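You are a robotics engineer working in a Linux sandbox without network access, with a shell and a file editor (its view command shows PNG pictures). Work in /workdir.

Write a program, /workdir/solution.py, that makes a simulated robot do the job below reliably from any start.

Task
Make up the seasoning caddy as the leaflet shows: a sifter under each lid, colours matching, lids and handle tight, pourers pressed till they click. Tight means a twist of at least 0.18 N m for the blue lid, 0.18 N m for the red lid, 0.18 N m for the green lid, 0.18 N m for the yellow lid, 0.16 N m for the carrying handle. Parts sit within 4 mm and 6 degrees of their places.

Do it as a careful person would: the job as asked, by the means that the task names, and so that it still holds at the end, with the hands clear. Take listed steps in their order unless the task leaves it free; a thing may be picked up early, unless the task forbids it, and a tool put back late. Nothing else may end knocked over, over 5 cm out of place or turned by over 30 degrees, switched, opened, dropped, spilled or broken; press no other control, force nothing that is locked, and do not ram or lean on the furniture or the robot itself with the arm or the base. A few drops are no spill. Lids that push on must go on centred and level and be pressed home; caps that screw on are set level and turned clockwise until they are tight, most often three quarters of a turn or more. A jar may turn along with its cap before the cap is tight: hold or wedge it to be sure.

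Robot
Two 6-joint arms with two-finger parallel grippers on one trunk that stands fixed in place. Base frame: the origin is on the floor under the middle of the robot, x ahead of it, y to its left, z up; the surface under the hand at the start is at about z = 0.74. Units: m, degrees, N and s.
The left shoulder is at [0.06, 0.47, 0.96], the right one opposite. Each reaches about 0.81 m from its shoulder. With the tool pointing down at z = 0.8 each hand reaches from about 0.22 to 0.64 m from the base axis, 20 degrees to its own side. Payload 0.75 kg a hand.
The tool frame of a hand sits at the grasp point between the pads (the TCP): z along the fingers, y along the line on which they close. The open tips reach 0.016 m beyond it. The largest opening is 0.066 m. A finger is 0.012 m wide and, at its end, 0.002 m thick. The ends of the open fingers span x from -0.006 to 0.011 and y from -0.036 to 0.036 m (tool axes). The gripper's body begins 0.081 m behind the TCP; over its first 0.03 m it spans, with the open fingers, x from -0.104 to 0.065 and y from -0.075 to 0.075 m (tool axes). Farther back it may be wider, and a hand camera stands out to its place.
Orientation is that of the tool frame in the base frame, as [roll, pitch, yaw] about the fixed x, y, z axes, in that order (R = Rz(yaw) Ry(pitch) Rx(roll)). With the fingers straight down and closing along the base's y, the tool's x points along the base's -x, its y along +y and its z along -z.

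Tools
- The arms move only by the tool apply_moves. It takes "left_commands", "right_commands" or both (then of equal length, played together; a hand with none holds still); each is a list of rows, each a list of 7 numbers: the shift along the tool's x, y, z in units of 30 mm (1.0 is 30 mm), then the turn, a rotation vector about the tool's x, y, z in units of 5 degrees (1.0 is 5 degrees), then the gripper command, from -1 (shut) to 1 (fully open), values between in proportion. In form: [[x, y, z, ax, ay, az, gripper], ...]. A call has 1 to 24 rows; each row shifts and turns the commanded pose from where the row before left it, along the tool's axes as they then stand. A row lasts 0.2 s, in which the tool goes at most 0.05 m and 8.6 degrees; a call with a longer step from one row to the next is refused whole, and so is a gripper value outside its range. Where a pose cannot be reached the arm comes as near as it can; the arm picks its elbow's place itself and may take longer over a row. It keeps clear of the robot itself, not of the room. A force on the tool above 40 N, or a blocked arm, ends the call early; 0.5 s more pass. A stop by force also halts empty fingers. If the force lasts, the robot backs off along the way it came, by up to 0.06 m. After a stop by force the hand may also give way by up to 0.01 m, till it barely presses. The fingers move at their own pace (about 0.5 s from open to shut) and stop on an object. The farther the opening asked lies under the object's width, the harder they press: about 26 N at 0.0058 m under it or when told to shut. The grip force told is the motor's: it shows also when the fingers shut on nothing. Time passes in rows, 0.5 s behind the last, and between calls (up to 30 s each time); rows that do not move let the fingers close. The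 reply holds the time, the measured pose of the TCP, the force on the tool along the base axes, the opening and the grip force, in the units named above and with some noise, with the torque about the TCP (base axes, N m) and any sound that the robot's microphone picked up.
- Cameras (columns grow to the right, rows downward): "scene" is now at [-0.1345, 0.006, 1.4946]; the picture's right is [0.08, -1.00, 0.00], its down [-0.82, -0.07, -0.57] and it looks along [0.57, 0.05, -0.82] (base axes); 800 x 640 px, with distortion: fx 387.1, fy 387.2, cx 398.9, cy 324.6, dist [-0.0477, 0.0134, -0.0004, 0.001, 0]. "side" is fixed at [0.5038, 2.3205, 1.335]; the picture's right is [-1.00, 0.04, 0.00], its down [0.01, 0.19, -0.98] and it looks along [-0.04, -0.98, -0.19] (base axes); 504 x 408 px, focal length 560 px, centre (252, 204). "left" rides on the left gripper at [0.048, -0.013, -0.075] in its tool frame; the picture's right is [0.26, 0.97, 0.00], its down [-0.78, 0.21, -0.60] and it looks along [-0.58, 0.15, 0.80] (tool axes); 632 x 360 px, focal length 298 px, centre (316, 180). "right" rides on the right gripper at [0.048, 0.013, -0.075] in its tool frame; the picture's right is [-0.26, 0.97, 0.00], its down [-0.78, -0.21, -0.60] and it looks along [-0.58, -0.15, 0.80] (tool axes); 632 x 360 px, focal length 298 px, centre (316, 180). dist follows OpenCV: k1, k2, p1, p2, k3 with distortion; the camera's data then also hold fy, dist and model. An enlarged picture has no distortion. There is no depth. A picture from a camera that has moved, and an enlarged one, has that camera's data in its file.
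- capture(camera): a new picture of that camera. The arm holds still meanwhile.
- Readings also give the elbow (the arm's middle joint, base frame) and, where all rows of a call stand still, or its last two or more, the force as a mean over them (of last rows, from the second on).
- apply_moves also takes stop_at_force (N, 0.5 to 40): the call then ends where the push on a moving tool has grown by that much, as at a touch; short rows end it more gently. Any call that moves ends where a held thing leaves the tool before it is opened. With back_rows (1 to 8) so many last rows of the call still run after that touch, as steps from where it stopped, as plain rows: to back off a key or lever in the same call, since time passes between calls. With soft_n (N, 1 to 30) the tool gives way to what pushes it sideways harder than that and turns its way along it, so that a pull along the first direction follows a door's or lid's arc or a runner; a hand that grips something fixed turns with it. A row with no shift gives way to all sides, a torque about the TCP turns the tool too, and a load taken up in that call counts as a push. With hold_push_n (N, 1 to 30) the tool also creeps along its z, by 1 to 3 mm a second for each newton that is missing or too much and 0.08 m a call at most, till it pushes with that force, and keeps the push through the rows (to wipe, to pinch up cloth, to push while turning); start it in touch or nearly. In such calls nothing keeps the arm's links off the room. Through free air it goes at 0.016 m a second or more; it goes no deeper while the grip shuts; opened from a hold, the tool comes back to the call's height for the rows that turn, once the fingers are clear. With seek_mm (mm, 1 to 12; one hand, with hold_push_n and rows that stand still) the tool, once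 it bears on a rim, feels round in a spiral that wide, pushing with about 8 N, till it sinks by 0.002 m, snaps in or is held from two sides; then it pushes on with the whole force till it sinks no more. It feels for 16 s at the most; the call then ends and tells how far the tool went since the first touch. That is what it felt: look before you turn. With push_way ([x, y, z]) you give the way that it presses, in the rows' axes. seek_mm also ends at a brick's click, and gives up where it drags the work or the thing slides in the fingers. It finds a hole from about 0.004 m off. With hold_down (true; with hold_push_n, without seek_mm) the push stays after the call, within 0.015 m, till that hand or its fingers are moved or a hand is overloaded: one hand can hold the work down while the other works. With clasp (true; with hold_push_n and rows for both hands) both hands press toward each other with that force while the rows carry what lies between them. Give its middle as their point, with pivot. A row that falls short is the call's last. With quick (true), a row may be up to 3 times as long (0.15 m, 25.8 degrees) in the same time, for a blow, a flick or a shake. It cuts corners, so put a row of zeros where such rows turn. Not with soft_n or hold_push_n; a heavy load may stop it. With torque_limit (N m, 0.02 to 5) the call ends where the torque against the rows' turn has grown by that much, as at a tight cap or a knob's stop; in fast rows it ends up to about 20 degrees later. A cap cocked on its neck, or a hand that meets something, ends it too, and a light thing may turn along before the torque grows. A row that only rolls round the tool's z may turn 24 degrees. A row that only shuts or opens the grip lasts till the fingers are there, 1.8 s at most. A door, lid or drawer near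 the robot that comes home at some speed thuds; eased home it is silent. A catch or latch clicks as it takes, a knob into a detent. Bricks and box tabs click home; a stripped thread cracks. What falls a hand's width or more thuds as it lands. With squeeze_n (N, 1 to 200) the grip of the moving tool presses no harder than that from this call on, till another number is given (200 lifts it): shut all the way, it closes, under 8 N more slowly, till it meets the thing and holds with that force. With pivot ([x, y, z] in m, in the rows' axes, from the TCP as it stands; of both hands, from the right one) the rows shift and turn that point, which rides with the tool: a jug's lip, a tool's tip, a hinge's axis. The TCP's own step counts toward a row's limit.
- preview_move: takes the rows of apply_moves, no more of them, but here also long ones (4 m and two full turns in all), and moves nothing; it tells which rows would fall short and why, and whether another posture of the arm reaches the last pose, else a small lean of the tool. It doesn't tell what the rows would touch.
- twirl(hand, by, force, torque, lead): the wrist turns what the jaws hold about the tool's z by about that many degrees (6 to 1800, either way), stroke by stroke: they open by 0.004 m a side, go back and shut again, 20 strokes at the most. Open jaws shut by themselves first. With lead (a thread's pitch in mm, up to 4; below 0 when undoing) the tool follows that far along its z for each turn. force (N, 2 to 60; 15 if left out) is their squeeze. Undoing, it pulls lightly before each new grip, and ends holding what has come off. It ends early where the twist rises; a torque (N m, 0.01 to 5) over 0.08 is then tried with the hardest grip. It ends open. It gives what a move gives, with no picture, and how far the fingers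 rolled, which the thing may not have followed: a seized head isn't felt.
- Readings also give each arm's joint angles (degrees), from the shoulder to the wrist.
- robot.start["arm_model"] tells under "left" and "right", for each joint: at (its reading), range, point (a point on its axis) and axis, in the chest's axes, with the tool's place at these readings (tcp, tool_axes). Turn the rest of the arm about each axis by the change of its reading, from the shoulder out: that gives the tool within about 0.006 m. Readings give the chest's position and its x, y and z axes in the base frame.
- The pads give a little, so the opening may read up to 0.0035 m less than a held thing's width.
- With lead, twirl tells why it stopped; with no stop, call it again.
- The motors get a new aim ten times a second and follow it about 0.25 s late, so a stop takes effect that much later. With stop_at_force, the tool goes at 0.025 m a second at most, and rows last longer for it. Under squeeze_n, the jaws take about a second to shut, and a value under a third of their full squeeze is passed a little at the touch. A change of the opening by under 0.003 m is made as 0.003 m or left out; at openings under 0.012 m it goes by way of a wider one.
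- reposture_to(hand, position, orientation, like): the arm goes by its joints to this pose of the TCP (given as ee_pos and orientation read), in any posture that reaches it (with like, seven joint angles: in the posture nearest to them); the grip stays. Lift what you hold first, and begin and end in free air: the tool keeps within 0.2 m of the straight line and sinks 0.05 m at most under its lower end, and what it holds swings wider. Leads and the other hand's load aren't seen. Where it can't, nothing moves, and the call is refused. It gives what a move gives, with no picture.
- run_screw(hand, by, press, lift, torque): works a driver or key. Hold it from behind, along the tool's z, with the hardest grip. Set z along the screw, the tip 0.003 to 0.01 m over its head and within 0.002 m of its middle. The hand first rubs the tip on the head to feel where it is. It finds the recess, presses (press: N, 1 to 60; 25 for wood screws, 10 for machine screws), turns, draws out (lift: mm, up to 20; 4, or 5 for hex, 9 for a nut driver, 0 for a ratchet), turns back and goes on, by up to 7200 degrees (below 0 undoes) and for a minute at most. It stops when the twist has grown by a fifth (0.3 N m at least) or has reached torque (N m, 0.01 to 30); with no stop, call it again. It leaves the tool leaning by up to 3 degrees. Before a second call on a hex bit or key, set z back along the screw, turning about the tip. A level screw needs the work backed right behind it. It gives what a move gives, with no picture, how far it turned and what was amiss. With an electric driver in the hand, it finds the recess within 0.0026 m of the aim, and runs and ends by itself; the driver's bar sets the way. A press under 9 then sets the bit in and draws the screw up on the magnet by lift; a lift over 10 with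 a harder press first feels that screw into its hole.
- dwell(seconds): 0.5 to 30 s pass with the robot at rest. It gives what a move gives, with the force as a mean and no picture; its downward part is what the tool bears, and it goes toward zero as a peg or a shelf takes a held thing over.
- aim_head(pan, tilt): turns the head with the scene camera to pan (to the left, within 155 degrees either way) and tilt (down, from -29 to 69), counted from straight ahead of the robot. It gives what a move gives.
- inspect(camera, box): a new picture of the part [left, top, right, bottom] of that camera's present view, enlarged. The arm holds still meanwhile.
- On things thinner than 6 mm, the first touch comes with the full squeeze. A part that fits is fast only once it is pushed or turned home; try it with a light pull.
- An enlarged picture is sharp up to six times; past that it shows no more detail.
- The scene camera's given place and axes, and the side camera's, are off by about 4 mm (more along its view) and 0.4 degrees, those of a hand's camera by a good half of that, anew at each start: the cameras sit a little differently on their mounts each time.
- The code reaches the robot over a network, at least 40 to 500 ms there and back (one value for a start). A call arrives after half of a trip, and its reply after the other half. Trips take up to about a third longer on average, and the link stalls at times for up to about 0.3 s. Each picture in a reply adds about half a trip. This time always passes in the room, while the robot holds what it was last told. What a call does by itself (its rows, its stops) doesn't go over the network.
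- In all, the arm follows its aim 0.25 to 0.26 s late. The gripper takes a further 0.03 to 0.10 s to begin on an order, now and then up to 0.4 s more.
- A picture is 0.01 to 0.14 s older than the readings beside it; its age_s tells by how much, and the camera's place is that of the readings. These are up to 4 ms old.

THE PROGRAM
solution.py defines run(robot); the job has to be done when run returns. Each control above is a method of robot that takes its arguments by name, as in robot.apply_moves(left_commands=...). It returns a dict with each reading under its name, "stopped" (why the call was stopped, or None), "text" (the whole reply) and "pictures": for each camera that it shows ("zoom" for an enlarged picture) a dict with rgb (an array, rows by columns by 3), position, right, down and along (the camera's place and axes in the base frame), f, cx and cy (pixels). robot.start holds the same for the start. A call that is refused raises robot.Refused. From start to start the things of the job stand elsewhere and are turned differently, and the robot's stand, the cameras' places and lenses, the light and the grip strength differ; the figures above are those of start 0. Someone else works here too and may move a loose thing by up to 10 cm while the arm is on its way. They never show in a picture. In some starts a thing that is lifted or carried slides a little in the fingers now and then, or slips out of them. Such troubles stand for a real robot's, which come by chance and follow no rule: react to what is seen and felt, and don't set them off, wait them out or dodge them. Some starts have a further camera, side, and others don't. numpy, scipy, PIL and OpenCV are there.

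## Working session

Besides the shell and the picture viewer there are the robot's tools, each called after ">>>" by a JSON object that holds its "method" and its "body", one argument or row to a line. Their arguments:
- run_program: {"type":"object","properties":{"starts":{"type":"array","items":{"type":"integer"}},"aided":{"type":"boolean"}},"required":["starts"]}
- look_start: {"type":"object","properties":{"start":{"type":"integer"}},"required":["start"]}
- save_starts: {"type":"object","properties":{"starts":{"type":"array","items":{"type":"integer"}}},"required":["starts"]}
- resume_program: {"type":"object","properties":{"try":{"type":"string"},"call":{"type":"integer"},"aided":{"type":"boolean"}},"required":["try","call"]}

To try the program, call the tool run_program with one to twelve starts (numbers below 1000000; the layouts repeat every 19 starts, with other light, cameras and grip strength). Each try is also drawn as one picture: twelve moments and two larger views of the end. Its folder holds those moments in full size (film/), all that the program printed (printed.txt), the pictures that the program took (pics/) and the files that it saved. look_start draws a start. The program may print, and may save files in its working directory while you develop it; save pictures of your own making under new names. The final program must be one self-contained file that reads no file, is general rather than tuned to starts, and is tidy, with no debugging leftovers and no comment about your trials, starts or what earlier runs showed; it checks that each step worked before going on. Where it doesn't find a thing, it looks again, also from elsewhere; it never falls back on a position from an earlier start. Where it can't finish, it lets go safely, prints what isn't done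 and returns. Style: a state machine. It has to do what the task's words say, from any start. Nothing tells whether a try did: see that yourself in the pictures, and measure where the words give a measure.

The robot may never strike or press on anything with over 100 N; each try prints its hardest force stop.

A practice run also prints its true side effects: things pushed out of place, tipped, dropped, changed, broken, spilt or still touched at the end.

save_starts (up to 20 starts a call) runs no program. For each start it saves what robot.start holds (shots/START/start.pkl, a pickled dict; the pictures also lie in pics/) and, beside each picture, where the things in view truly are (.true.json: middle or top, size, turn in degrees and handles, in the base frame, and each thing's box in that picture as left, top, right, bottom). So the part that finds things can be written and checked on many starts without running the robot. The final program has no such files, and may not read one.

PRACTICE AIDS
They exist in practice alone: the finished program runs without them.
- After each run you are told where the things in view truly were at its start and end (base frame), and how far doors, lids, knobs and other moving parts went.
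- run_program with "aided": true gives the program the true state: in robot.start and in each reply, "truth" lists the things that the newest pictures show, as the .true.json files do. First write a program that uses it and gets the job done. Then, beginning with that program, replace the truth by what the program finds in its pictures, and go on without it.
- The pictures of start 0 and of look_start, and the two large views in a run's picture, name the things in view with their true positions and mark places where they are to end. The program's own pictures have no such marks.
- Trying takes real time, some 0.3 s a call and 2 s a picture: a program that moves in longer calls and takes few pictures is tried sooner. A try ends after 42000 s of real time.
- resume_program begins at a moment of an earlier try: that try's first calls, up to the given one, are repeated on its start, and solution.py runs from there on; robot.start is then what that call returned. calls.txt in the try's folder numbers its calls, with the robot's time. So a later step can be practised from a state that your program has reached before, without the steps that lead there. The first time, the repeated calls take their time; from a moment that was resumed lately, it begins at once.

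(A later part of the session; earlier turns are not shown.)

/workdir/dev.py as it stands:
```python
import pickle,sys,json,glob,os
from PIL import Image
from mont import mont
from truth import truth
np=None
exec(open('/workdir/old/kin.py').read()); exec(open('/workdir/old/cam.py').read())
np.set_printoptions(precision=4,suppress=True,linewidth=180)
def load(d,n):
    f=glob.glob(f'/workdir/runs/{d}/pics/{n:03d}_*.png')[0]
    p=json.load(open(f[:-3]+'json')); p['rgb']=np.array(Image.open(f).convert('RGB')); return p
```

```bash
cd /workdir && cat src/55_world* src/60_plan*
```

```text
# ---------------------------------------------------------------- the table as last seen

SPICES = ("blue", "red", "green", "yellow")
SAUCES = ("black", "orange")
# Each part with its site on the caddy, in the leaflet's order.
ASSEMBLY = ([(Part("jar", c), c) for c in SPICES] + [(Part("sifter", "white"), c) for c in SPICES]
            + [(Part("lid", c), c) for c in SPICES] + [(Part("cruet", c), c) for c in SAUCES]
            + [(Part("pourer", c), c) for c in SAUCES] + [(Part("holder", "steel"), "steel"), (Part("handle", "wood"), "stud")])
# How each kind of part is seated: on which other kind, and the height of its foot over the wells' floors
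# where it enters its seat, where it rests in it, and where it is home.
Seat = namedtuple("Seat", "base entry rest home")
SEATS = {
    "jar": Seat(None, WELL_DEPTH, 0.0, 0.0),
    "cruet": Seat(None, WELL_DEPTH, 0.0, 0.0),
    "holder": Seat(None, WELL_DEPTH, 0.0, 0.0),
    "sifter": Seat("jar", 0.070, 0.064, 0.064),
    "lid": Seat("jar", 0.074, 0.060, 0.0536),
    "pourer": Seat("cruet", 0.104, 0.0965, 0.0956),
    "handle": Seat(None, 0.030, 0.020, 0.015),
}
SLEEVE = (0.097, 0.069)
# The plate that the arms stand on.
PLATE_FRONT, PLATE_TOP = 0.19, 0.836


def step_name(part, site):
    return f"sifter on the {site} jar" if part.kind == "sifter" else str(part)


class World:
    """What stands on the table: the boards, the loose parts, and the parts on the caddy."""

    def __init__(self, caddy):
        self.caddy = caddy
        self.leaflet = self.edge = None
        self.trays = {}
        self.loose = []
        self.fitted = {}

    @property
    def missing(self):
        """The parts whose place is not known."""
        wanted, found = (Counter((part.kind, part.colour) for part in parts)
                         for parts in ([part for part, _ in ASSEMBLY], self.parts()))
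        return [Part(*key) for key in (wanted - found).elements()]

    def fit(self, part, site):
        self.fitted[part.kind, site] = part.into(self.caddy.p, self.caddy.R)

    def on_caddy(self, kind, site):
        return self.fitted[kind, site].out_of(self.caddy.p, self.caddy.R)

    def seat(self, part, site, height):
        """A part upright over its seat, with its foot at this height over the wells' floors."""
        point, base = self.caddy.site(site, height), SEATS[part.kind].base
        return part.posed(at_height(self.on_caddy(base, site).p, point[2]) if base else point)

    def sleeve(self):
        return Part("sleeve", "steel", at_height(self.trays["right"].at(*SLEEVE), TRAY_FLOOR))

    def parts(self):
        return self.loose + [self.on_caddy(*key) for key in self.fitted]

    def before(self, part, eye):
        """The parts beside this one that lie nearer to an eye."""
        return [other for other in self.parts()
                if norm((other.middle - part.middle)[:2]) > 0.015 and norm(other.middle - eye) < norm(part.middle - eye)]

    def floor(self, points):
        """The points of the table or of a tray that lie straight under these."""
        points = np.array(points, float)
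        points[..., 2] = np.where(np.any([tray.outside(points) < 0 for tray in self.trays.values()], 0), TRAY_FLOOR, TABLE)
        return points


class Relief:
    """The heights of all that stands on the table, on a grid."""

    CELL, LOW = 0.002, np.array([0.0, -0.9])
    GRID = level_grid(LOW, (1.0, 0.9), TABLE, CELL)

    def __init__(self, world, without=(), caddy=True):
        heights = np.where(self.GRID[..., 0] < PLATE_FRONT, PLATE_TOP, TABLE).astype(np.float32)
        self.trays = list(world.trays.values())
        for tray in self.trays:
            outside = tray.outside(self.GRID)
            heights[outside < 0] = Tray.LEVEL
            heights[outside < -0.004] = TRAY_FLOOR
        behind, aside = np.moveaxis(world.leaflet.local(self.GRID)[..., :2], -1, 0)
        slope = np.minimum((behind + 0.006) / LEAFLET_SLOPE[0], Leaflet.LENGTH) * LEAFLET_SLOPE[2]
        heights = np.maximum(heights, np.float32(TABLE + slope * (np.abs(aside) < Leaflet.WIDTH / 2 + 0.005)))
        parts = [world.sleeve()] + [part for part in world.loose if part not in without]
        if caddy:
            heights[world.caddy.outside(self.GRID) < 0] = TOP
            parts += [world.on_caddy(*key) for key in world.fitted if key not in without]
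            parts.append(Part("stud", "steel", world.caddy.site("stud", WELL_DEPTH)))
        slices = [np.vstack(pair) for part in parts for pair in itertools.pairwise(part.rings(0.006, 24))]
        layer = np.zeros_like(heights)
        for points in sorted(slices, key=lambda points: points[:, 2].max()):
            hull = cv2.convexHull(np.int32(np.rint((points[:, 1::-1] - self.LOW[::-1]) / self.CELL)))
            cv2.fillConvexPoly(layer, hull, points[:, 2].max())
        self.grown = {0: np.maximum(heights, layer)}

    def cells(self, points):
        index = np.rint((points[..., :2] - self.LOW) / self.CELL).astype(int)
        return tuple(np.clip(index[..., k], 0, self.GRID.shape[k] - 1) for k in (0, 1))

    def under(self, points, margin):
        """The height of the tallest thing within a margin of each point, seen from above."""
        size = round(margin / self.CELL)
        if size not in self.grown:
            y, x = np.ogrid[-size:size + 1, -size:size + 1]
            self.grown[size] = cv2.dilate(self.grown[0], np.uint8(x * x + y * y <= size * size + 1))
        return self.grown[size][self.cells(points)]

    def clears(self, points, margin, above=0.001):
        return bool(np.all(points[..., 2] > self.under(points, margin) + above))

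    def rim_between(self, point, points):
        """Whether a tray's rim stands between a point and any of these points."""
        low = points[points[:, 2] < Tray.LEVEL + 0.002]
        return any(np.any((tray.outside(low) < 0) != (tray.outside(point) < 0)) for tray in self.trays)

    def bare_room(self, height):
        """For each cell, how far off the nearest thing higher than this is; below zero inside one."""
        bare = np.uint8(self.grown[0] <= height)
        return self.CELL * (cv2.distanceTransform(bare, cv2.DIST_L2, 5) - cv2.distanceTransform(1 - bare, cv2.DIST_L2, 5))


# ---------------------------------------------------------------- planning

# How a part is gripped: at which heights along it, how far the fingertips reach past its axis there,
# and at which angles in degrees between the fingers and that axis.
Grip = namedtuple("Grip", "heights overlap angles")
GRIPS = {
    "jar": Grip((0.043,), 0.008, (0, 10, 20, 30, 40, -20)),
    "cruet": Grip((0.062,), 0.008, (0, 10, 20, 30, 40, -20)),
    "holder": Grip((0.045,), 0.008, (0, 10, 20, 30, 40, -20)),
    "sifter": Grip((0.007,), 0.0035, (0, 10, 20, 30, 40, -20, -35)),
    "lid": Grip((0.014,), 0.008, (0, 10, 20, 30, 40, -20, -35)),
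    "pourer": Grip((0.016,), 0.005, (45, 55, 65, 75, 90, -45, -55, -65)),
    "handle": Grip((0.135,), 0.008, (-70, -60, -80, -90, -100, 0, 10)),
}
# Further grips that serve to move a part to another spot.
RELAY_GRIPS = GRIPS | {"handle": Grip((0.09, 0.11, 0.06, 0.035), 0.004, (90, 75, 105, 60, 120, -90, -75, -105, -60, -120))}
JAR_HOLD = Grip((0.027,), 0.007, (50, 57, 64))
TURNS = {"lid": Grip((0.014,), 0.008, (0, 10, 20, 30)), "handle": Grip((0.136,), 0.008, (0, 10, 20))}
PRESS = Grip((0.022,), 0.0, (0, 10, 20, 30))
TIGHTEN = Grip((0.016,), 0.007, (20, 30, 40))
# Walls beside the caddy's wells that the fingers can pinch: middle, direction and thickness.
Wall = namedtuple("Wall", "x y yaw width")
WALLS = [Wall(x, -0.038, 90 * DEG, 0.0236) for x in (0.0, -0.072, 0.072)] + [Wall(0.05, 0.0656, 0.0, 0.0188)]
# Where both hands reach all of the caddy: near the robot, lengthwise, its jars toward the right hand.
WORK_POSE, WORK_LEEWAY = np.array([0.38, 0.08, -8 * DEG]), np.array([0.025, 0.025, 6 * DEG])

Grasp = namedtuple("Grasp", "height overlap angle")
Stance = namedtuple("Stance", "cost hand grasp p R q opening")


def grasps(grip):
    return [Grasp(height, grip.overlap, angle * DEG) for height in grip.heights for angle in grip.angles]


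def grasp_point(part, grasp, R):
    """Where the TCP lies when the tool, with the axes R, grips the part so."""
    return part.at(grasp.height) - R @ [FINGER_X, 0, TIP - grasp.overlap]


def clearance(part, stance):
    """How far a hand must rise from a stance for its fingertips to be well over the part."""
    return part.rings()[..., 2].max() + 0.018 - (stance.p + TIP * stance.R[:, 2])[2]


def grasp_axes(part, grasp, spin):
    frame = np.eye(3) if part.upright else rot_z(bearing(part.axis)) @ rot_y(np.pi / 2)
    return between(frame[:, 2], part.axis) @ frame @ hand_axes(spin, grasp.angle)


def strain(q):
    """What speaks against a posture: an arm near its stretch, and a wrist near its limits."""
    limits = np.r_[q[2] - 45 * DEG, q[4] - 22 * DEG, 112 * DEG - q[4], 70 * DEG - abs(q[3]), 140 * DEG - abs(q[5])]
    return np.maximum(-limits, 0) @ [0.15, 0.15, 0.1, 0.02, 0.02] / DEG


def crowding(relief, points, margins=(0.012, 0.008, 0.006, 0.004, 0.002), costs=(0, 0.3, 0.8, 2, 6)):
    """What speaks against having these points where they are; infinite if they touch something."""
    return next((cost for margin, cost in zip(margins, costs) if relief.clears(points, margin)), np.inf)


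def stance_at(hand, relief, part, grasp, R, rise, near=WRIST_DOWN):
    """The stance in which a hand with the axes R grips a part and can rise straight up; None if it cannot."""
    p = grasp_point(part, grasp, R)
    q = hand.solve(p, R, near, 2 * DEG)
    top = None if q is None else hand.solve(p + rise * UP, R, q, 0.5 * DEG)
    if top is None:
        return None
    cost = strain(q) + crowding(relief, hand.body(q) - 0.005 * UP, (0.024, 0.016, 0.01), (0, 0.5, 2))
    cost += 3 * sum(np.trace(R @ axes.T) > 1 + 2 * np.cos(30 * DEG) for axes in hand.mishaps)
    width = width_at(part, grasp.height)
    if cost == np.inf or relief.rim_between(part.at(grasp.height), p + fingers(width + 0.016) @ R.T):
        return None
    extra, opening = min((crowding(relief, p + fingers(width + gap) @ R.T + 0.001 * UP) + penalty, width + gap)
                         for gap, penalty in ((0.016, 0), (0.011, 0.6), (0.007, 2)))
    return Stance(cost + extra, hand, grasp, p, R, q, opening) if extra < np.inf else None


@functools.lru_cache(maxsize=200)
def stances(hand, relief, part, grasp, rise, step=10 * DEG):
    """The stances for a grasp all round a part, best first."""
    found = []
    for spin in np.arange(0, 2 * np.pi, step):
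        R = grasp_axes(part, grasp, spin)
        # Fingers that close level, or nearly, keep a lying part from rolling away.
        roll = abs(np.arcsin(R[2, 1]))
        stance = roll < 35 * DEG and (part.upright or R[2, 2] < 0) and stance_at(hand, relief, part, grasp, R, rise)
        if stance:
            found.append(stance._replace(cost=stance.cost + 4 * roll + 0.2 * abs(stance.q[5])))
    return sorted(found, key=lambda stance: stance.cost)


def awkwardness(grip, grasp):
    """What speaks against a grasp wherever it is made: a lean of the hand, and a hold far from the first choice."""
    angle, first = grasp.angle / DEG, grip.angles[0]
    return abs(abs(angle) - abs(first)) / 25 + ((angle < 0) != (first < 0)) + 40 * abs(grasp.height - grip.heights[0])


def plan_pick(hands, relief, part, grip):
    """Stances in which to take hold of a part, best first."""
    found = [stance._replace(cost=stance.cost + awkwardness(grip, grasp))
             for hand in hands for grasp in grasps(grip) for stance in stances(hand, relief, part, grasp, 0.04)[:2]]
    return sorted(found, key=lambda stance: stance.cost)


def plan_transfer(hands, relief, part, target, grips=GRIPS):
    """The cost and the pair of stances that best pick a part up and set it down as target; or None."""
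    best = (np.inf, None, None)
    for pick in plan_pick(hands, relief, part, grips[part.kind]):
        for place in stances(pick.hand, relief, target, pick.grasp, 0.035)[:4] if pick.cost < best[0] else []:
            cost = pick.cost + place.cost + 0.2 * norm(place.q - pick.q)
            best = min(best, (cost, pick, place), key=lambda option: option[0])
    return best if best[1] else None


def free_spots(world, relief, part, toward):
    """The part set down on bare, flat places, those nearest to a point first."""
    front = world.edge.p[0] + 0.05
    floor = world.floor(level_grid((front, -0.5), (0.6, 0.7), TABLE, 0.04).reshape(-1, 3))
    rooms = {z: relief.bare_room(z + 0.001) for z in (TABLE, TRAY_FLOOR)}
    for point in floor[np.argsort(norm(floor - at_height(toward, TABLE)))]:
        for spot in resting_poses(part, point, np.arange(0, 360, 60) * DEG):
            core = np.linspace(spot.p, spot.at(spot.height), 8)
            if rooms[point[2]][relief.cells(core)].min() > part.radius + 0.018 and core[:, 0].min() > front - 0.001:
                yield spot


def plan_relay(world, hands, relief, part, target):
    """The cost and the stances of a transfer to a spot from which a hand can seat the part, and that spot; or None."""
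    options = []
    for giver in hands:
        toward = np.array([0.38, (giver.shoulder[1] + target.p[1]) / 2])
        spots = free_spots(world, relief, part, toward) if plan_pick([giver], relief, part, RELAY_GRIPS[part.kind]) else []
        for spot in itertools.islice(spots, 30):
            second = plan_transfer(hands, relief, spot, target)
            first = second and plan_transfer([giver], relief, part, spot, RELAY_GRIPS)
            if first:
                options.append((first[0] + second[0], *first[1:], spot))
    return min(options, key=lambda option: option[0], default=None)


def sweeps(hand, relief, part, grasp, step):
    """Runs of stances in which a hand turns an upright part clockwise, by a step from each to the next."""
    runs = []
    for spin in np.arange(0, -4 * np.pi, -step):
        last = runs[-1][-1].q if runs and runs[-1] else WRIST_DOWN
        stance = stance_at(hand, relief, part, grasp, grasp_axes(part, grasp, spin), 0.025, last)
        if stance and runs and (not runs[-1] or np.abs(stance.q - last).max() < 3 * step):
            runs[-1].append(stance)
        else:
            runs.append([])
    return [run for run in runs if len(run) > 1]


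def swept(run):
    """The angle through which a run of stances turns."""
    return sum(norm(rot_vector(b.R @ a.R.T)) for a, b in itertools.pairwise(run))


def plan_stroke(hands, relief, part):
    """The longest easy run of stances that turns a part clockwise; or None."""
    best = (0.0, None)
    for hand, grasp in itertools.product(hands, grasps(TURNS[part.kind])):
        for run in sweeps(hand, relief, part, grasp, 7.5 * DEG):
            worth = (len(run) - 1) / (4 + np.mean([stance.cost for stance in run]))
            best = max(best, (worth, run), key=lambda option: option[0])
    return best[1]


def gap_between(a, b, opening_a, opening_b):
    """The least distance between two hands in these stances."""
    first, second = (s.hand.points(s.q, opening) for s, opening in ((a, opening_a), (b, opening_b)))
    return cKDTree(first).query(second, distance_upper_bound=0.05)[0].min()


def plan_tightening(hands, relief, jar, lid):
    """A stance that holds a jar, a short run of stances in which the other hand turns its lid, and the cost."""
    best = (np.inf, None, None)
    width = 2 * jar.radius
    for holder, turner in itertools.permutations(hands):
        holds = [stance for grasp in grasps(JAR_HOLD) for stance in stances(holder, relief, jar, grasp, 0.055, 4 * DEG)[:8]]
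        runs = [run[k:k + 5] for grasp in grasps(TIGHTEN) if holds
                for run in sweeps(turner, relief, lid, grasp, 5 * DEG) for k in range(len(run) - 4)]
        runs = {(run[0].grasp, round(run[0].q[5], 3)): run for run in runs}.values()
        pairs = [(hold.cost + np.mean([stance.cost for stance in run]), hold, run) for hold in holds for run in runs]
        for cost, hold, run in sorted(pairs, key=lambda pair: pair[0]):
            if cost >= best[0]:
                break
            if unit(hold.R[:2, 2]) @ unit(run[2].R[:2, 2]) < -0.7:
                gap = min(gap_between(hold, stance, width, stance.opening) for stance in (run[0], run[-1]))
                cost += 400 * max(0.02 - gap, 0) if gap > 0.008 else np.inf
                best = min(best, (cost, hold, run), key=lambda option: option[0])
    return best if best[1] else None


def raised(hand, q, z):
    """Joint readings with the TCP lifted to this height, drawn toward the shoulder as far as that needs."""
    p, R = hand.pose(q)
    outward = heading(q[0])
    options = (hand.solve(at_height(p, z) - back * outward, R, q) for back in np.arange(0, 0.2, 0.005))
    return q if z <= p[2] else next((found for found in options if found is not None), None)


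def viewpoint(relief, stance, point, height):
    """Joint readings at least this high over a stance from which the camera sees a point well; or None."""
    hand, lean = stance.hand, rot_vector(between(-UP, stance.R[:, 2]))
    for less, z, share in itertools.product((0, 0.4, 0.8), height + np.arange(0, 0.12, 0.012), (1.0, 0.6, 0.0)):
        p, R = stance.p + z * UP, rot(-less * lean) @ stance.R
        # The point is to show midway between the fingers, and not beyond their tips.
        x, y, _ = (point - p) @ R
        shift = np.linalg.lstsq(R[:2, :2].T, [share * max(x + 0.008, 0), y], rcond=0.2)[0]
        q = hand.solve(p + np.r_[shift, 0], R, stance.q)
        if q is not None and hand.frames(q, point) and relief.clears(hand.points(q, OPEN), 0.008, 0.008):
            return q
    return None


def plan_lookouts(world, hand):
    """Spots all over a hand's half of the table, each with joint readings from which its camera sees it."""
    found = []
    for y, x in itertools.product(-hand.side * np.array([0.0, 0.2, 0.4, 0.6]), (0.34, 0.58)):
        spot = np.array([x, y + world.caddy.p[1] / 2, TABLE])
        lens, axes = hand.mount()
        for tilt in (-20, -10, 0, 15):
            R = hand_axes(bearing(spot - hand.shoulder), tilt * DEG)
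            q = hand.solve(spot - 0.36 * R @ axes @ unit([0, -0.15, 1]) - R @ lens, R, margin=3 * DEG)
            if q is not None:
                found.append((spot, q))
                break
    return found


def plan_route(hand, relief, start, end, opening, others=None):
    """Joint readings to pass, up, across and down, that keep a hand and its load clear of things; or None."""
    tree = None if others is None else cKDTree(others)

    def gap(points):
        return np.inf if tree is None else tree.query(points, distance_upper_bound=0.05)[0].min()

    def passable(a, b, margin, above):
        count = int(max(norm(hand.pose(a)[0] - hand.pose(b)[0]) / 0.012, np.abs(a - b).max() / (5 * DEG))) + 2
        for q in np.linspace(a, b, count)[1:-1]:
            points = hand.points(q, opening)
            if not relief.clears(points, margin, above) or gap(points) < least_gap:
                return False
            if hand.held and hand.held.kind in ("jar", "cruet", "holder"):
                if hand.carried(hand.pose(q)).axis[2] < np.cos(14 * DEG):
                    return False
        return True

    least_gap = min(0.03, *(0.8 * gap(hand.points(q, opening)) for q in (start, end)))
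    low, high = sorted(hand.pose(q)[0][2] for q in (start, end))
    for z in np.arange(low, max(high, 1.1), 0.025):
        a, b = raised(hand, start, z), raised(hand, end, z)
        if a is not None and b is not None and passable(a, b, 0.016, 0.015):
            if passable(start, a, 0.002, 0.0) and passable(b, end, 0.002, 0.0):
                return [start, a, b, end]
    return None


def work_cost(world, x, y, yaw):
    """What speaks against working on the caddy at these poses: distance from WORK_POSE, and overhang."""
    off = np.stack([x - WORK_POSE[0], y - WORK_POSE[1], wrap(yaw - WORK_POSE[2])], -1) / WORK_LEEWAY
    front = x - np.abs(np.cos(yaw)) * Caddy.HALF[0] - np.abs(np.sin(yaw)) * Caddy.HALF[1]
    return np.sum(off * off, -1) + (np.maximum(world.edge.p[0] - front, 0) / 0.025) ** 4


def plan_slide(world):
    """Poses through which the caddy slides to where it is best worked on; None if it stands well enough."""
    here = world.caddy.state
    if work_cost(world, *here) < 1.5:
        return None
    steps = np.array([0.01, 0.01, 5 * DEG])
    counts = np.array([41, 41, 72])
    index = np.indices(counts).reshape(3, -1).T
    poses = here + (index - counts // 2) * steps
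    rim = np.array([row[0] for row in rectangle_edges(Caddy.HALF, 0.015)] + list(box(*zip(-Caddy.HALF, Caddy.HALF), (0, 0), 1)))
    relief = Relief(world, caddy=False)
    bare = relief.bare_room(TABLE + 0.002)
    room = np.empty(len(poses))
    for k, yaw in enumerate(poses[:counts[2], 2]):
        room[k::counts[2]] = bare[relief.cells(poses[k::counts[2], None] + rim @ rot_z(yaw).T)].min(1)
    room = np.minimum(room, poses[:, 0] - world.edge.p[0] - 0.06)
    toll = 1 + 8 * np.exp(-np.maximum(room, -0.01) / 0.005)
    start = np.ravel_multi_index(counts // 2, counts)
    usable = room >= min(0.003, room[start] - 0.002)
    links = []
    for move in itertools.product((-1, 0, 1), repeat=3):
        a = np.nonzero(usable)[0]
        to = index[a] + move
        b = np.ravel_multi_index(to.T, counts, mode=("clip", "clip", "wrap"))
        keep = usable[b] & (a != b)
        links.append(((toll[a] + toll[b])[keep] * norm(move * steps * [1, 1, 0.13]), a[keep], b[keep]))
    length, a, b = (np.concatenate(column) for column in zip(*links))
    way, before = csgraph.dijkstra(csr_matrix((length, (a, b)), (len(poses),) * 2), indices=start, return_predecessors=True)
    cost = work_cost(world, *poses.T) + 200 * np.maximum(0.02 - room, 0)
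    goal = np.argmin(cost + 3 * way)
    if cost[start] < cost[goal] + 1.5:
        return None
    path = [goal]
    while path[-1] != start:
        path.append(before[path[-1]])
    path = poses[path[::-1]]
    path[:, 2] = np.unwrap(path[:, 2])
    path[1:-1] = (path[:-2] + path[1:-1] + path[2:]) / 3
    return [Caddy(*pose) for pose in path]


def pinch_pose(caddy, wall, flip, angle):
    R = hand_axes(caddy.yaw + wall.yaw + flip, angle)
    return caddy.at(wall.x, wall.y, -0.003) - R @ [FINGER_X, 0, TIP - 0.0055], R


def plan_pinch(world, hands, path):
    """The hand and the pinch that take the caddy farthest along a path, and how many of its poses that is."""
    around, loaded = Relief(world, caddy=False), Relief(world)
    best = (0.0, None, None, 0)
    for hand, wall, flip, angle in itertools.product(hands, WALLS, (0, np.pi), np.array([0, 12, 24, 36]) * DEG):
        qs = []
        for caddy in path:
            p, R = pinch_pose(caddy, wall, flip, angle)
            q = hand.solve(p, R, qs[-1] if qs else WRIST_DOWN, 2 * DEG)
            if q is None or hand.solve(p + 0.04 * UP, R, q) is None or not around.clears(hand.body(q), 0.016, 0.008):
                break
            qs.append(q)
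        if len(qs) > min(3, len(path) - 1) and loaded.clears(hand.points(qs[0], wall.width + 0.016) + 0.012 * UP, 0.004):
            worth = len(qs) / (4 + 50 * np.hypot(wall.x, wall.y) + 3 * angle + np.mean([strain(q) for q in qs]))
            best = max(best, (worth, hand, (wall, flip, angle), len(qs)), key=lambda option: option[0])
    return best[1:]
```

```bash
cd /workdir && cat src/70_eye* src/40_caddy*; cat exp/dev.py exp/full.py exp/resume.py res.sh build.py
```

```text
# ---------------------------------------------------------------- the scene camera

WORK_AREA = np.array([0.47, 0.07])
SIDES = {"left": 1, "right": -1}
USUAL_SIDE = {"jar": "left", "cruet": "left", "pourer": "left", "holder": "left",
              "sifter": "right", "lid": "right", "handle": "right"}


def turned(kind, x, y, degrees):
    return [kind(x, y, angle * DEG) for angle in degrees]


def fit_caddy(world, view, covering=(), reaches=(0.004, 0.002, 0.001)):
    """The caddy fitted to a view, starting from where it was; None if it is not there."""
    caddy, share = fit_board(view.without([*world.parts(), *covering]), world.caddy, reaches)
    return caddy if share > 0.65 else None


def follow_caddy(world, view, covering=()):
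    """Brings the caddy's pose up to date from a view, if that shows enough of it. False if it is not made out."""
    last = world.caddy
    if last.in_sight(view.without([*world.parts(), *covering])) < 50:
        return True
    found = fit_caddy(world, view, covering)
    if found is None:
        world.caddy = search_caddy(view.without(covering), last.p, 0.13, last.yaw + np.arange(-60, 61, 2) * DEG)[0]
        found = fit_caddy(world, view, covering, (0.008, 0.006, 0.004, 0.002, 0.001))
    world.caddy = found or last
    return found is not None


def refind(world, view, part, reach):
    """A resting part as a view shows it, within reach of where it was; None if it is not there."""
    view = view.without(world.before(part, view.p))
    turns = [0] if part.upright else range(-8, 9, 4) if part.kind == "handle" else range(-30, 31, 10)
    near = search(view, [part.turned(rot_z(turn * DEG), part.height / 2) for turn in turns], reach, 0.0015)[0]
    found = fit_resting([view], near)[0]
    return found if found.plainness(view) > PLAIN else None


def find_missing(world, view, parts, around, reach):
    """Looks for these missing parts on the floor round a point, and notes those that the view shows."""
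    view = view.without(world.parts())
    view.hide(world.caddy.place(box(*zip(-Caddy.HALF, Caddy.HALF), (TABLE - TOP, 0), 1)), 2)
    view.hide(world.leaflet.edges(view.p)[0][0], 3)
    floor = world.floor(level_grid(around[:2] - reach, around[:2] + reach, TABLE, 0.003).reshape(-1, 3))
    floor = floor[world.caddy.outside(floor) > 0.005]
    for part in parts:
        for other in world.loose:
            floor = floor[~other.holds(floor + 0.008 * UP, BULK[other.kind], 0.008)]
        matches = [find_resting(view, part, floor)]
        if part.kind == "handle":
            standing = fit_part([view], part.posed(world.sleeve().p), 0.003 * np.eye(3), np.diag([2, 2, 0]) * DEG,
                                (0.005, 0.003, 0.002, 0.001))[0]
            matches.append((standing, standing.plainness(view)))
        found, plainness = max(matches, key=lambda match: match[1])
        if plainness > PLAIN:
            found.hide_in(view)
            world.loose.append(found)


class Eye:
    """The scene camera, set right by its first view of the caddy."""

    def __init__(self, robot):
        self.robot = robot
        self.wide = self.pose = self.gain = None

    def tile(self, xs, ys, zs=(TABLE, TABLE)):
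        """An enlarged view of a box."""
        pixels = self.wide.project(box(xs, ys, zs, 1))
        frame = [*np.maximum(pixels.min(0), 0), *np.minimum(pixels.max(0), self.wide.size)]
        picture = self.robot.inspect(camera="scene", box=[float(v) for v in frame])["pictures"]["zoom"]
        return View(picture, self.pose, self.gain)

    def middle(self, y):
        return self.tile((0.2, 0.76), (y - 0.22, y + 0.22))

    def beside(self, y):
        return self.tile((0.25, 0.7), (y - 0.21, y + 0.21), (TABLE, TABLE + 0.06))

    def find_caddy(self):
        for pan in (8, -10, 26):
            self.robot.aim_head(pan=pan, tilt=50)
            picture = self.robot.capture(camera="scene")["pictures"]["scene"]
            self.pose, self.wide = None, View(picture, gain=ROOM_GREY / np.median(picture["rgb"].reshape(-1, 3), 0))
            caddy = search_caddy(self.wide, WORK_AREA, 0.25, np.arange(0, 360, 3) * DEG)[0]
            self.gain = BAMBOO / caddy.colour(self.wide)
            view = self.middle(caddy.p[1])
            caddy = fit_board(view, caddy, (0.008, 0.006, 0.004, 0.002))[0]
            view, _, share = register(view, caddy)
            if share > 0.7:
                self.pose = view.p, view.R
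                self.wide = View(picture, self.pose, self.gain)
                return caddy
        raise Trouble("the caddy is nowhere to be seen")

    def first_survey(self):
        """Finds the caddy, the trays, the leaflet and the table's edge."""
        world = World(self.find_caddy())
        for side, sign in SIDES.items():
            y = world.caddy.p[1] + 0.31 * sign
            view = self.beside(y)
            world.trays[side] = fit_board(view, search(view, turned(Tray, 0.48, y, range(-8, 9, 2)), 0.09, 0.005, 2)[0])[0]
        x, y = np.mean([tray.p[:2] for tray in world.trays.values()], 0)
        leaflet = search(self.wide, turned(Leaflet, x + 0.2, y, range(-12, 13, 2)), (0.12, 0.15), 0.007)[0]
        world.leaflet = fit_board(self.wide, leaflet, (0.008, 0.005))[0]
        world.edge = search(self.wide, turned(TableEdge, x - 0.22, y, np.arange(-3, 3.1, 0.5)), (0.06, 0), 0.003)[0]
        return world

    def survey(self, world, sides):
        """Brings the caddy and the loose parts on these sides of it up to date."""
        y = np.mean([tray.p[1] for tray in world.trays.values()])
        areas = {side: (self.beside(world.trays[side].p[1]), world.trays[side].p) for side in sides}
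        areas["middle"] = self.middle(y), np.array([WORK_AREA[0], y])
        if not follow_caddy(world, areas["middle"][0]):
            raise Trouble("the caddy is not made out")
        for part in sorted(world.loose, key=lambda part: part.p[0]):
            view, centre = min(areas.values(), key=lambda area: abs(area[1][1] - part.p[1]))
            if abs(centre[1] - part.p[1]) < 0.21:
                world.loose.remove(part)
                hidden = part.in_sight(view.without(world.before(part, view.p))) < 0.5 * part.in_sight(view)
                found = part if hidden else refind(world, view, part, 0.006)
                world.loose += [found] if found else []
        for usual in (True, False):
            for side, (view, centre) in areas.items():
                parts = [part for part in world.missing if (USUAL_SIDE[part.kind] == side) == usual]
                find_missing(world, view, sorted(parts, key=lambda part: list(USUAL_SIDE).index(part.kind)), centre, 0.25)


# ---------------------------------------------------------------- the caddy and its surroundings

TOP = 0.765
WELL_DEPTH = 0.013
WELLS = {"blue": (-0.108, -0.038, 0.0242), "red": (-0.036, -0.038, 0.0242), "green": (0.036, -0.038, 0.0242),
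         "yellow": (0.108, -0.038, 0.0242), "black": (-0.108, 0.038, 0.0232), "orange": (0.108, 0.038, 0.0232),
         "steel": (0.05, 0.04, 0.0162)}
SITES = {name: well[:2] for name, well in WELLS.items()} | {"stud": (-0.012, 0.030)}
TRAY_FLOOR = 0.744
LEAFLET_SLOPE = rot_y(30 * DEG) @ UP


def straight_edge(start, end, inward, step):
    """Points along an edge short of its ends, each with the way inward and the way along."""
    start, end = np.array(start, float), np.array(end, float)
    shares = np.linspace(0, 1, int(norm(end - start) / step) + 1)[1:-1]
    return [(start + s * (end - start), inward, unit(end - start)) for s in shares]


def rectangle_edges(half, step):
    corners = np.array([[1, 1, 0], [-1, 1, 0], [-1, -1, 0], [1, -1, 0]]) * [*half, 0]
    return [row for a, b in zip(corners, np.roll(corners, -1, 0)) for row in straight_edge(a, b, unit(-a - b), step)]


class Board(Outlined):
    """A flat-sided thing on the table: its place, at its own height LEVEL, and its turn."""

    def __init__(self, x, y, yaw):
        self.state = np.array([x, y, yaw], float)
        self.p, self.yaw, self.R = np.array([x, y, self.LEVEL]), yaw, rot_z(yaw)

    def at(self, x, y, z=0.0):
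        return self.p + self.R @ [x, y, z]

    def place(self, points):
        return self.p + points @ self.R.T

    def local(self, points):
        return (points - self.p) @ self.R

    def shifted(self, shift):
        return type(self)(*(self.p + shift)[:2], self.yaw)

    def outside(self, points):
        """How far points lie outside its rectangle, seen from above."""
        return np.max(np.abs(self.local(points)[..., :2]) - self.HALF, -1)

    def edges(self, eye):
        points, inward, along = np.array(self.EDGES).transpose(1, 0, 2) @ self.R.T
        return [(self.p + points, inward, along, self.COLOUR)]


class Caddy(Board):
    LEVEL, HALF, COLOUR = TOP, np.array([0.15, 0.075]), "bamboo"
    EDGES = rectangle_edges(HALF, 0.005) + [(r * out + [x, y, 0], out, np.cross(out, UP)) for x, y, r in WELLS.values()
                                            for out in heading(np.arange(0, 360, 10) * DEG)]

    def site(self, name, height=0.0):
        """The point over a well or the stud at this height above the wells' floors."""
        return self.at(*SITES[name], height - WELL_DEPTH)

    def colour(self, view):
        """The colour of its wood in the raw picture."""
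        points, inward = self.edges(view.p)[0][:2]
        pixels = view.project(points + 0.005 * inward)
        return np.median(sample(view.raw, pixels[view.shows(pixels)]), 0)


class Tray(Board):
    LEVEL, HALF, COLOUR = 0.751, np.array([0.14, 0.13]), "cream"
    # Its near side shows down to the foot of the wall.
    EDGES = [(point - 0.007 * UP * (inward[0] > 0.5), inward, along) for point, inward, along in rectangle_edges(HALF, 0.014)]


class Leaflet(Board):
    """The leaflet's stand, placed by the middle of its foot."""
    LEVEL, COLOUR, WIDTH, LENGTH = TABLE, "white", 0.42, 0.297
    EDGES = straight_edge((0, -WIDTH / 2, 0.002), (0, WIDTH / 2, 0.002), LEAFLET_SLOPE, 0.02)
    for y in (-WIDTH / 2, WIDTH / 2):
        EDGES += straight_edge((0, y, 0), LENGTH * LEAFLET_SLOPE + (0, y, 0), (0, -np.sign(y), 0), 0.02)


class TableEdge(Board):
    LEVEL, COLOUR = TABLE, "white"
    EDGES = straight_edge((0, -0.4, 0), (0, 0.4, 0), (1, 0, 0), 0.015)


def search_caddy(view, around, reach, yaws):
    """The pose at which the caddy's pattern best matches the wood in a view, and how well (0 to 1)."""
    cell, half = 0.004, 44
    span = reach + half * cell
    grid = level_grid(around[:2] - span, around[:2] + span, TOP, cell)
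    pixels = view.project(grid)
    smooth = blur(view.rgb, max(0.7, 0.3 * cell * view.scale(at_height(around, TOP))))
    image = np.float32((2 * likeness(sample(smooth, pixels), "bamboo") - 1) * view.shows(pixels))
    offsets = level_grid([-half * cell] * 2, [(half + 0.5) * cell] * 2, 0, cell)
    best = (-1.0, None)
    for yaw in yaws:
        local = (offsets @ rot_z(yaw))[..., :2]
        outside = np.max(np.abs(local) - Caddy.HALF, -1)
        in_well = np.any([norm(local - [x, y]) < r for x, y, r in WELLS.values()], 0)
        pattern = np.float32(np.where(in_well, -1.0, np.where(outside < 0, 1.0, -0.5 * (outside < 0.02))))
        scores = cv2.matchTemplate(image, pattern, cv2.TM_CCORR) / np.abs(pattern).sum()
        i, j = np.unravel_index(scores.argmax(), scores.shape)
        if scores[i, j] > best[0]:
            best = (scores[i, j], Caddy(*grid[i + half, j + half, :2], yaw))
    return best[1], best[0]


def fit_board(view, board, reaches=(0.004, 0.002, 0.001)):
    """Fits a board's pose to its edges in a view. Returns it, and the share of its edges in sight that fit."""
    for reach in reaches:
        pixels = max(2.0, reach * view.scale(board.p))
        points, found, normal, seen = board.trace(view, pixels)
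        local, start, kind = board.local(points), board.state, type(board)

        def residual(x):
            return misfit(view, kind(*x).place(local), found, normal), (x - start) / [0.01, 0.01, 0.1]
        board = kind(*gauss_newton(residual, start, 2, max(0.5, pixels / 5))[0])
    fitting = np.abs(residual(board.state)[0]) < max(1.2, 0.0012 * view.scale(board.p))
    return board, fitting.sum() / max(seen, len(board.EDGES) / 7)


def register(view, caddy, reaches=(0.008, 0.006, 0.004, 0.002, 0.001, 0.001)):
    """Moves a view's camera till it sees the caddy where that stands. Returns it, its edges and their share."""
    first = view
    x = np.zeros(6)
    for reach in reaches:
        pixels = max(2.0, reach * view.scale(caddy.p))
        points, found, normal, seen = caddy.trace(view, pixels)

        def residual(x):
            return misfit(first.moved(x, caddy.p), points, found, normal), x / ([0.1] * 3 + [0.03] * 3)
        x = gauss_newton(residual, x, 2, max(0.4, pixels / 6))[0]
        view = first.moved(x, caddy.p)
    good = np.abs(residual(x)[0]) < 0.9
    return view, (points[good], found[good], normal[good]), good.sum() / max(seen, 60)
import pickle, time, sys, types, os, glob
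from PIL import Image
np.set_printoptions(precision=2,suppress=True,linewidth=200)
class Proxy:
    def __init__(s,robot): s.attach(robot); s.n=0; s.start=dict(robot.start); s.t=0
    def attach(s,robot): s.__dict__['robot']=robot; s.Refused=robot.Refused
    def __getstate__(s): return dict(n=s.n,t=s.t,start={k:v for k,v in s.start.items() if k!='pictures'})
    def __setstate__(s,d): s.__dict__.update(d)
    def __getattr__(s,name):
        f=getattr(s.__dict__['robot'],name)
        def call(**k):
            s.n+=1; r=f(**k); s.last=r; s.t=r.get('t',s.t)
            odd=[l for l in r['text'].split('\n') if l and not l.startswith(('left','right','t:','chest','head','truth','mean','stops so far'))] if name in('apply_moves','dwell') else []
            if odd: log('TEXT',str(odd)[:300])
            return r
        return call
def _register():
    m=types.ModuleType(__name__); m.__dict__.update(globals()); sys.modules[__name__]=m
_LOG=open('dev.log','a') if 'runs' in os.getcwd() else sys.stdout
JOB=[None]
def log(*a): print('[%d %.0fs]'%(JOB[0].robot.n,JOB[0].robot.t) if JOB[0] else '',*a,file=_LOG,flush=True)
def checkpoint(job,name=''):
    _register(); keep=[h.sightings for h in job.hands]
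    for h in job.hands: h.sightings=[]
    pickle.dump(job,open(f'ck_{job.robot.n}.pkl','wb')); log('checkpoint',name)
    for h,k in zip(job.hands,keep): h.sightings=k
def restore(robot,run,n):
    _register(); job=pickle.load(open(glob.glob(f'/workdir/runs/{run}*/ck_{n}.pkl')[0],'rb')); job.robot.attach(robot); JOB[0]=job
    for h in job.hands: h.__dict__.setdefault('mishaps',[])
    return job
def dump(name,obj):
    _register(); pickle.dump(obj,open(name+'.pkl','wb'))
def truth_now(job,*names):
    T=job.robot.capture(camera='scene').get('truth') or []
    for t in T:
        if any(n in t['name'] for n in names): log('   truth',t['name'],t['centre'],t['yaw'],t['tilt'])
def shot(tag,v,*parts):
    im=np.ascontiguousarray(np.clip(v.rgb*(1-.35*v.hidden[...,None]),0,255).astype(np.uint8))
    for p in parts:
        for g in p.edges(v.p):
            for u in v.project(g[0]):
                if np.all(np.abs(u)<5000): cv2.circle(im,(int(round(u[0])),int(round(u[1]))),1,(255,0,255),-1)
    cv2.putText(im,'%d %s'%(JOB[0].robot.n,tag),(5,20),0,.6,(255,255,0),2)
    Image.fromarray(im).save('v_%04d_%s.jpg'%(JOB[0].robot.n,tag),quality=88)
def keep(tag,v,**k):
    v2=copy.copy(v); gain=v.rgb.reshape(-1,3).sum(0)/v.raw.reshape(-1,3).sum(0); v2.rgb=None; v2.hidden=np.packbits(v.hidden>0); v2.raw=cv2.imencode('.png',v.raw)[1]
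    dump('k_%04d_%s'%(JOB[0].robot.n,tag),dict(view=v2,gain=gain,**k))
def _wrap(owner,name,after):
    if 'runs' not in os.getcwd(): return
    f=owner[name] if isinstance(owner,dict) else getattr(owner,name)
    def g(*a,**k):
        before=after(None,*a,pre=True)
        try: r=f(*a,**k)
        except Trouble as e: after(e,*a,pre=before); raise
        after(r,*a,pre=before); return r
    g.__name__=name
    if isinstance(owner,dict): owner[name]=g
    else: setattr(owner,name,g)
NAMES={'jar':dict(blue='salt',red='chilli',green='pepper',yellow='cumin'),'cruet':dict(black='soy',orange='vinegar')}
def true_off(part):
    T=JOB[0].robot.last.get('truth') or []
    T=[t for t in T if part.kind in t['name'] and (part.kind not in('jar','cruet','lid','pourer') or NAMES.get(part.kind,{}).get(part.colour,part.colour) in t['name'])]
    if not T: return ''
    t=min(T,key=lambda t:norm(t['centre']-part.middle)); return 'TRUE-est %s tilt %s/%.0f'%(np.round((t['centre']-part.middle)*1e3,1),t['tilt'],np.arccos(part.axis[2])/DEG)
def _see_load(r,h,v,pre):
    if pre is True:
        if 'runs' in os.getcwd(): keep('load',v,held=h.held,pose=h.pose(),grasp=h.grasp,width=h.width)
        return h.held
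    log('  load',h.held,'shift',(h.held.p-pre.p)*1e3,'axis',(h.held.axis-pre.axis)/DEG,'clar %.2f'%h.carried().clarity(v),'w %.1f'%(h.width*1e3),true_off(h.carried()),r or ''); shot('load',v,h.carried())
def _refind(r,w,v,part,reach,pre):
    if pre is True: return 0
    if v.size[0]==632:
        log('  refind',part,*((((r.middle-part.middle)*1e3),'turn %.0f'%(angle_between(r.axis,part.axis)/DEG),'plain %.2f'%r.plainness(v.without(w.before(r,v.p))),true_off(r)) if r else ('NONE',))); shot('refind',v,r or part)
    elif r is None: log('  scene lost',part,part.p)
def _follow(r,w,v,*a,pre):
    if pre is True: return w.caddy
    d=(w.caddy.state-pre.state)*[1e3,1e3,1/DEG]
    if not r or np.abs(d).max()>1 or v.size[0]!=632: log('  caddy','hand' if v.size[0]==632 else 'scene',r,d,w.caddy.state*[1e3,1e3,1/DEG])
    if not r: shot('nocaddy',v.without([*w.parts(),*(a[0] if a else [])]),w.caddy)
def _seated(r,job,v,part,*a,pre):
    if pre is True: return 0
    ok=isinstance(r,Part); log('  seated',part,*(((r.p-part.p)*1e3,r.axis[:2]/DEG,'plain %.2f'%r.plainness(v.without(job.world.before(r,v.p))),true_off(r)) if ok else (r,))); shot('seated',v,r if ok else part)
def _move(r,h,p,*a,pre):
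    if pre is True: return 0
    if VERBOSE: log('    move',h.name,'err',(h.pose()[0]-p)*1e3,'F',h.force,('foot z %.1f'%((h.carried().p[2]-TOP+WELL_DEPTH)*1e3)) if h.held else '')
VERBOSE=True
_wrap(Hand,'see_load',_see_load); _wrap(globals(),'refind',_refind); _wrap(globals(),'follow_caddy',_follow); _wrap(Job,'see_seated',_seated); _wrap(Hand,'move',_move)
def drive(job,state,until=lambda job,state:False):
    while state and not until(job,state):
        name=state.__name__
        if name in('fetch','place','screw','press','tighten','hand_over','recover','finish','relay','search','fetch_handle'): checkpoint(job,name+' '+job.doing())
        t0=time.process_time()
        try: state=state()
        except (Trouble,job.robot.Refused) as trouble:
            log('TROUBLE',name,job.doing(),trouble); print(f'{job.doing()}: {trouble}'); job.failures[len(job.steps)]+=1; state=job.recover
    return state
def begin(robot):
    job=Job(Proxy(robot)); JOB[0]=job; return job
def only(job,*keys): job.steps=[(p,s) for p,s in ASSEMBLY if (p.kind,s) in keys or p.kind in keys]
_follow0=Arm.follow
def _follow_logged(self,qs,force=(0,0,0),torque=(0,0,0),free=True,**k):
    q0,aim0,play=self.q.copy(),self.aim.copy(),self.play.copy()
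    r=_follow0(self,qs,force,torque,free,**k)
    if 'runs' in os.getcwd():
        with open('follow.pkl','ab') as f: pickle.dump(dict(n=self.robot.n,hand=self.name,q0=q0,aim0=aim0,play=play,qs=np.array(qs),q=self.q,aim=self.aim,free=free,force=force,held=self.held and self.held.kind,F=self.force,T=self.torque,stop=r),f)
    return r
Arm.follow=_follow_logged
VERBOSE=False
_turn0=Job.turn
def _turn(self,run,cap,push):
    log('  turn',run[0].hand.name,'tilt %.0f'%(run[0].grasp.angle/DEG),'x%d'%len(run),'open %.0f'%(run[0].opening*1e3),'to go %.1f'%(self.to_go(cap)*1e3),push)
    return _turn0(self,run,cap,push)
Job.turn=_turn
_ease0=Hand.ease
def _ease(h):
    log('    ease Fz',h.force[2],'twists',np.array(TW)); TW.clear(); _ease0(h)
Hand.ease=_ease
def run(robot):
    job=begin(robot); drive(job,job.set_up)
TW=[]; _twist0=Hand.twist
def _twist(h): TW.append(_twist0(h)); return TW[-1]
Hand.twist=_twist
VERBOSE=True
def run(robot):
    job=restore(robot,'039_start7',1541); drive(job,job.fetch,until=lambda job,state:state.__name__=='recover')
#!/bin/bash
# res.sh RUN CALL STATE : build a solution that resumes
cat > exp/resume.py <<F
VERBOSE=${4:-False}
def run(robot):
    job=restore(robot,'$1',$2); drive(job,job.$3)
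F
python3 build.py exp/dev.py exp/full.py exp/resume.py
import sys,glob
src=''.join(open(f).read() for f in sorted(glob.glob('/workdir/src/*.py')))
for f in sys.argv[1:]: src+='\n\n'+open(f).read()
open('/workdir/solution.py','w').write(src.rstrip()+'\n')
compile(src,'solution.py','exec')
```

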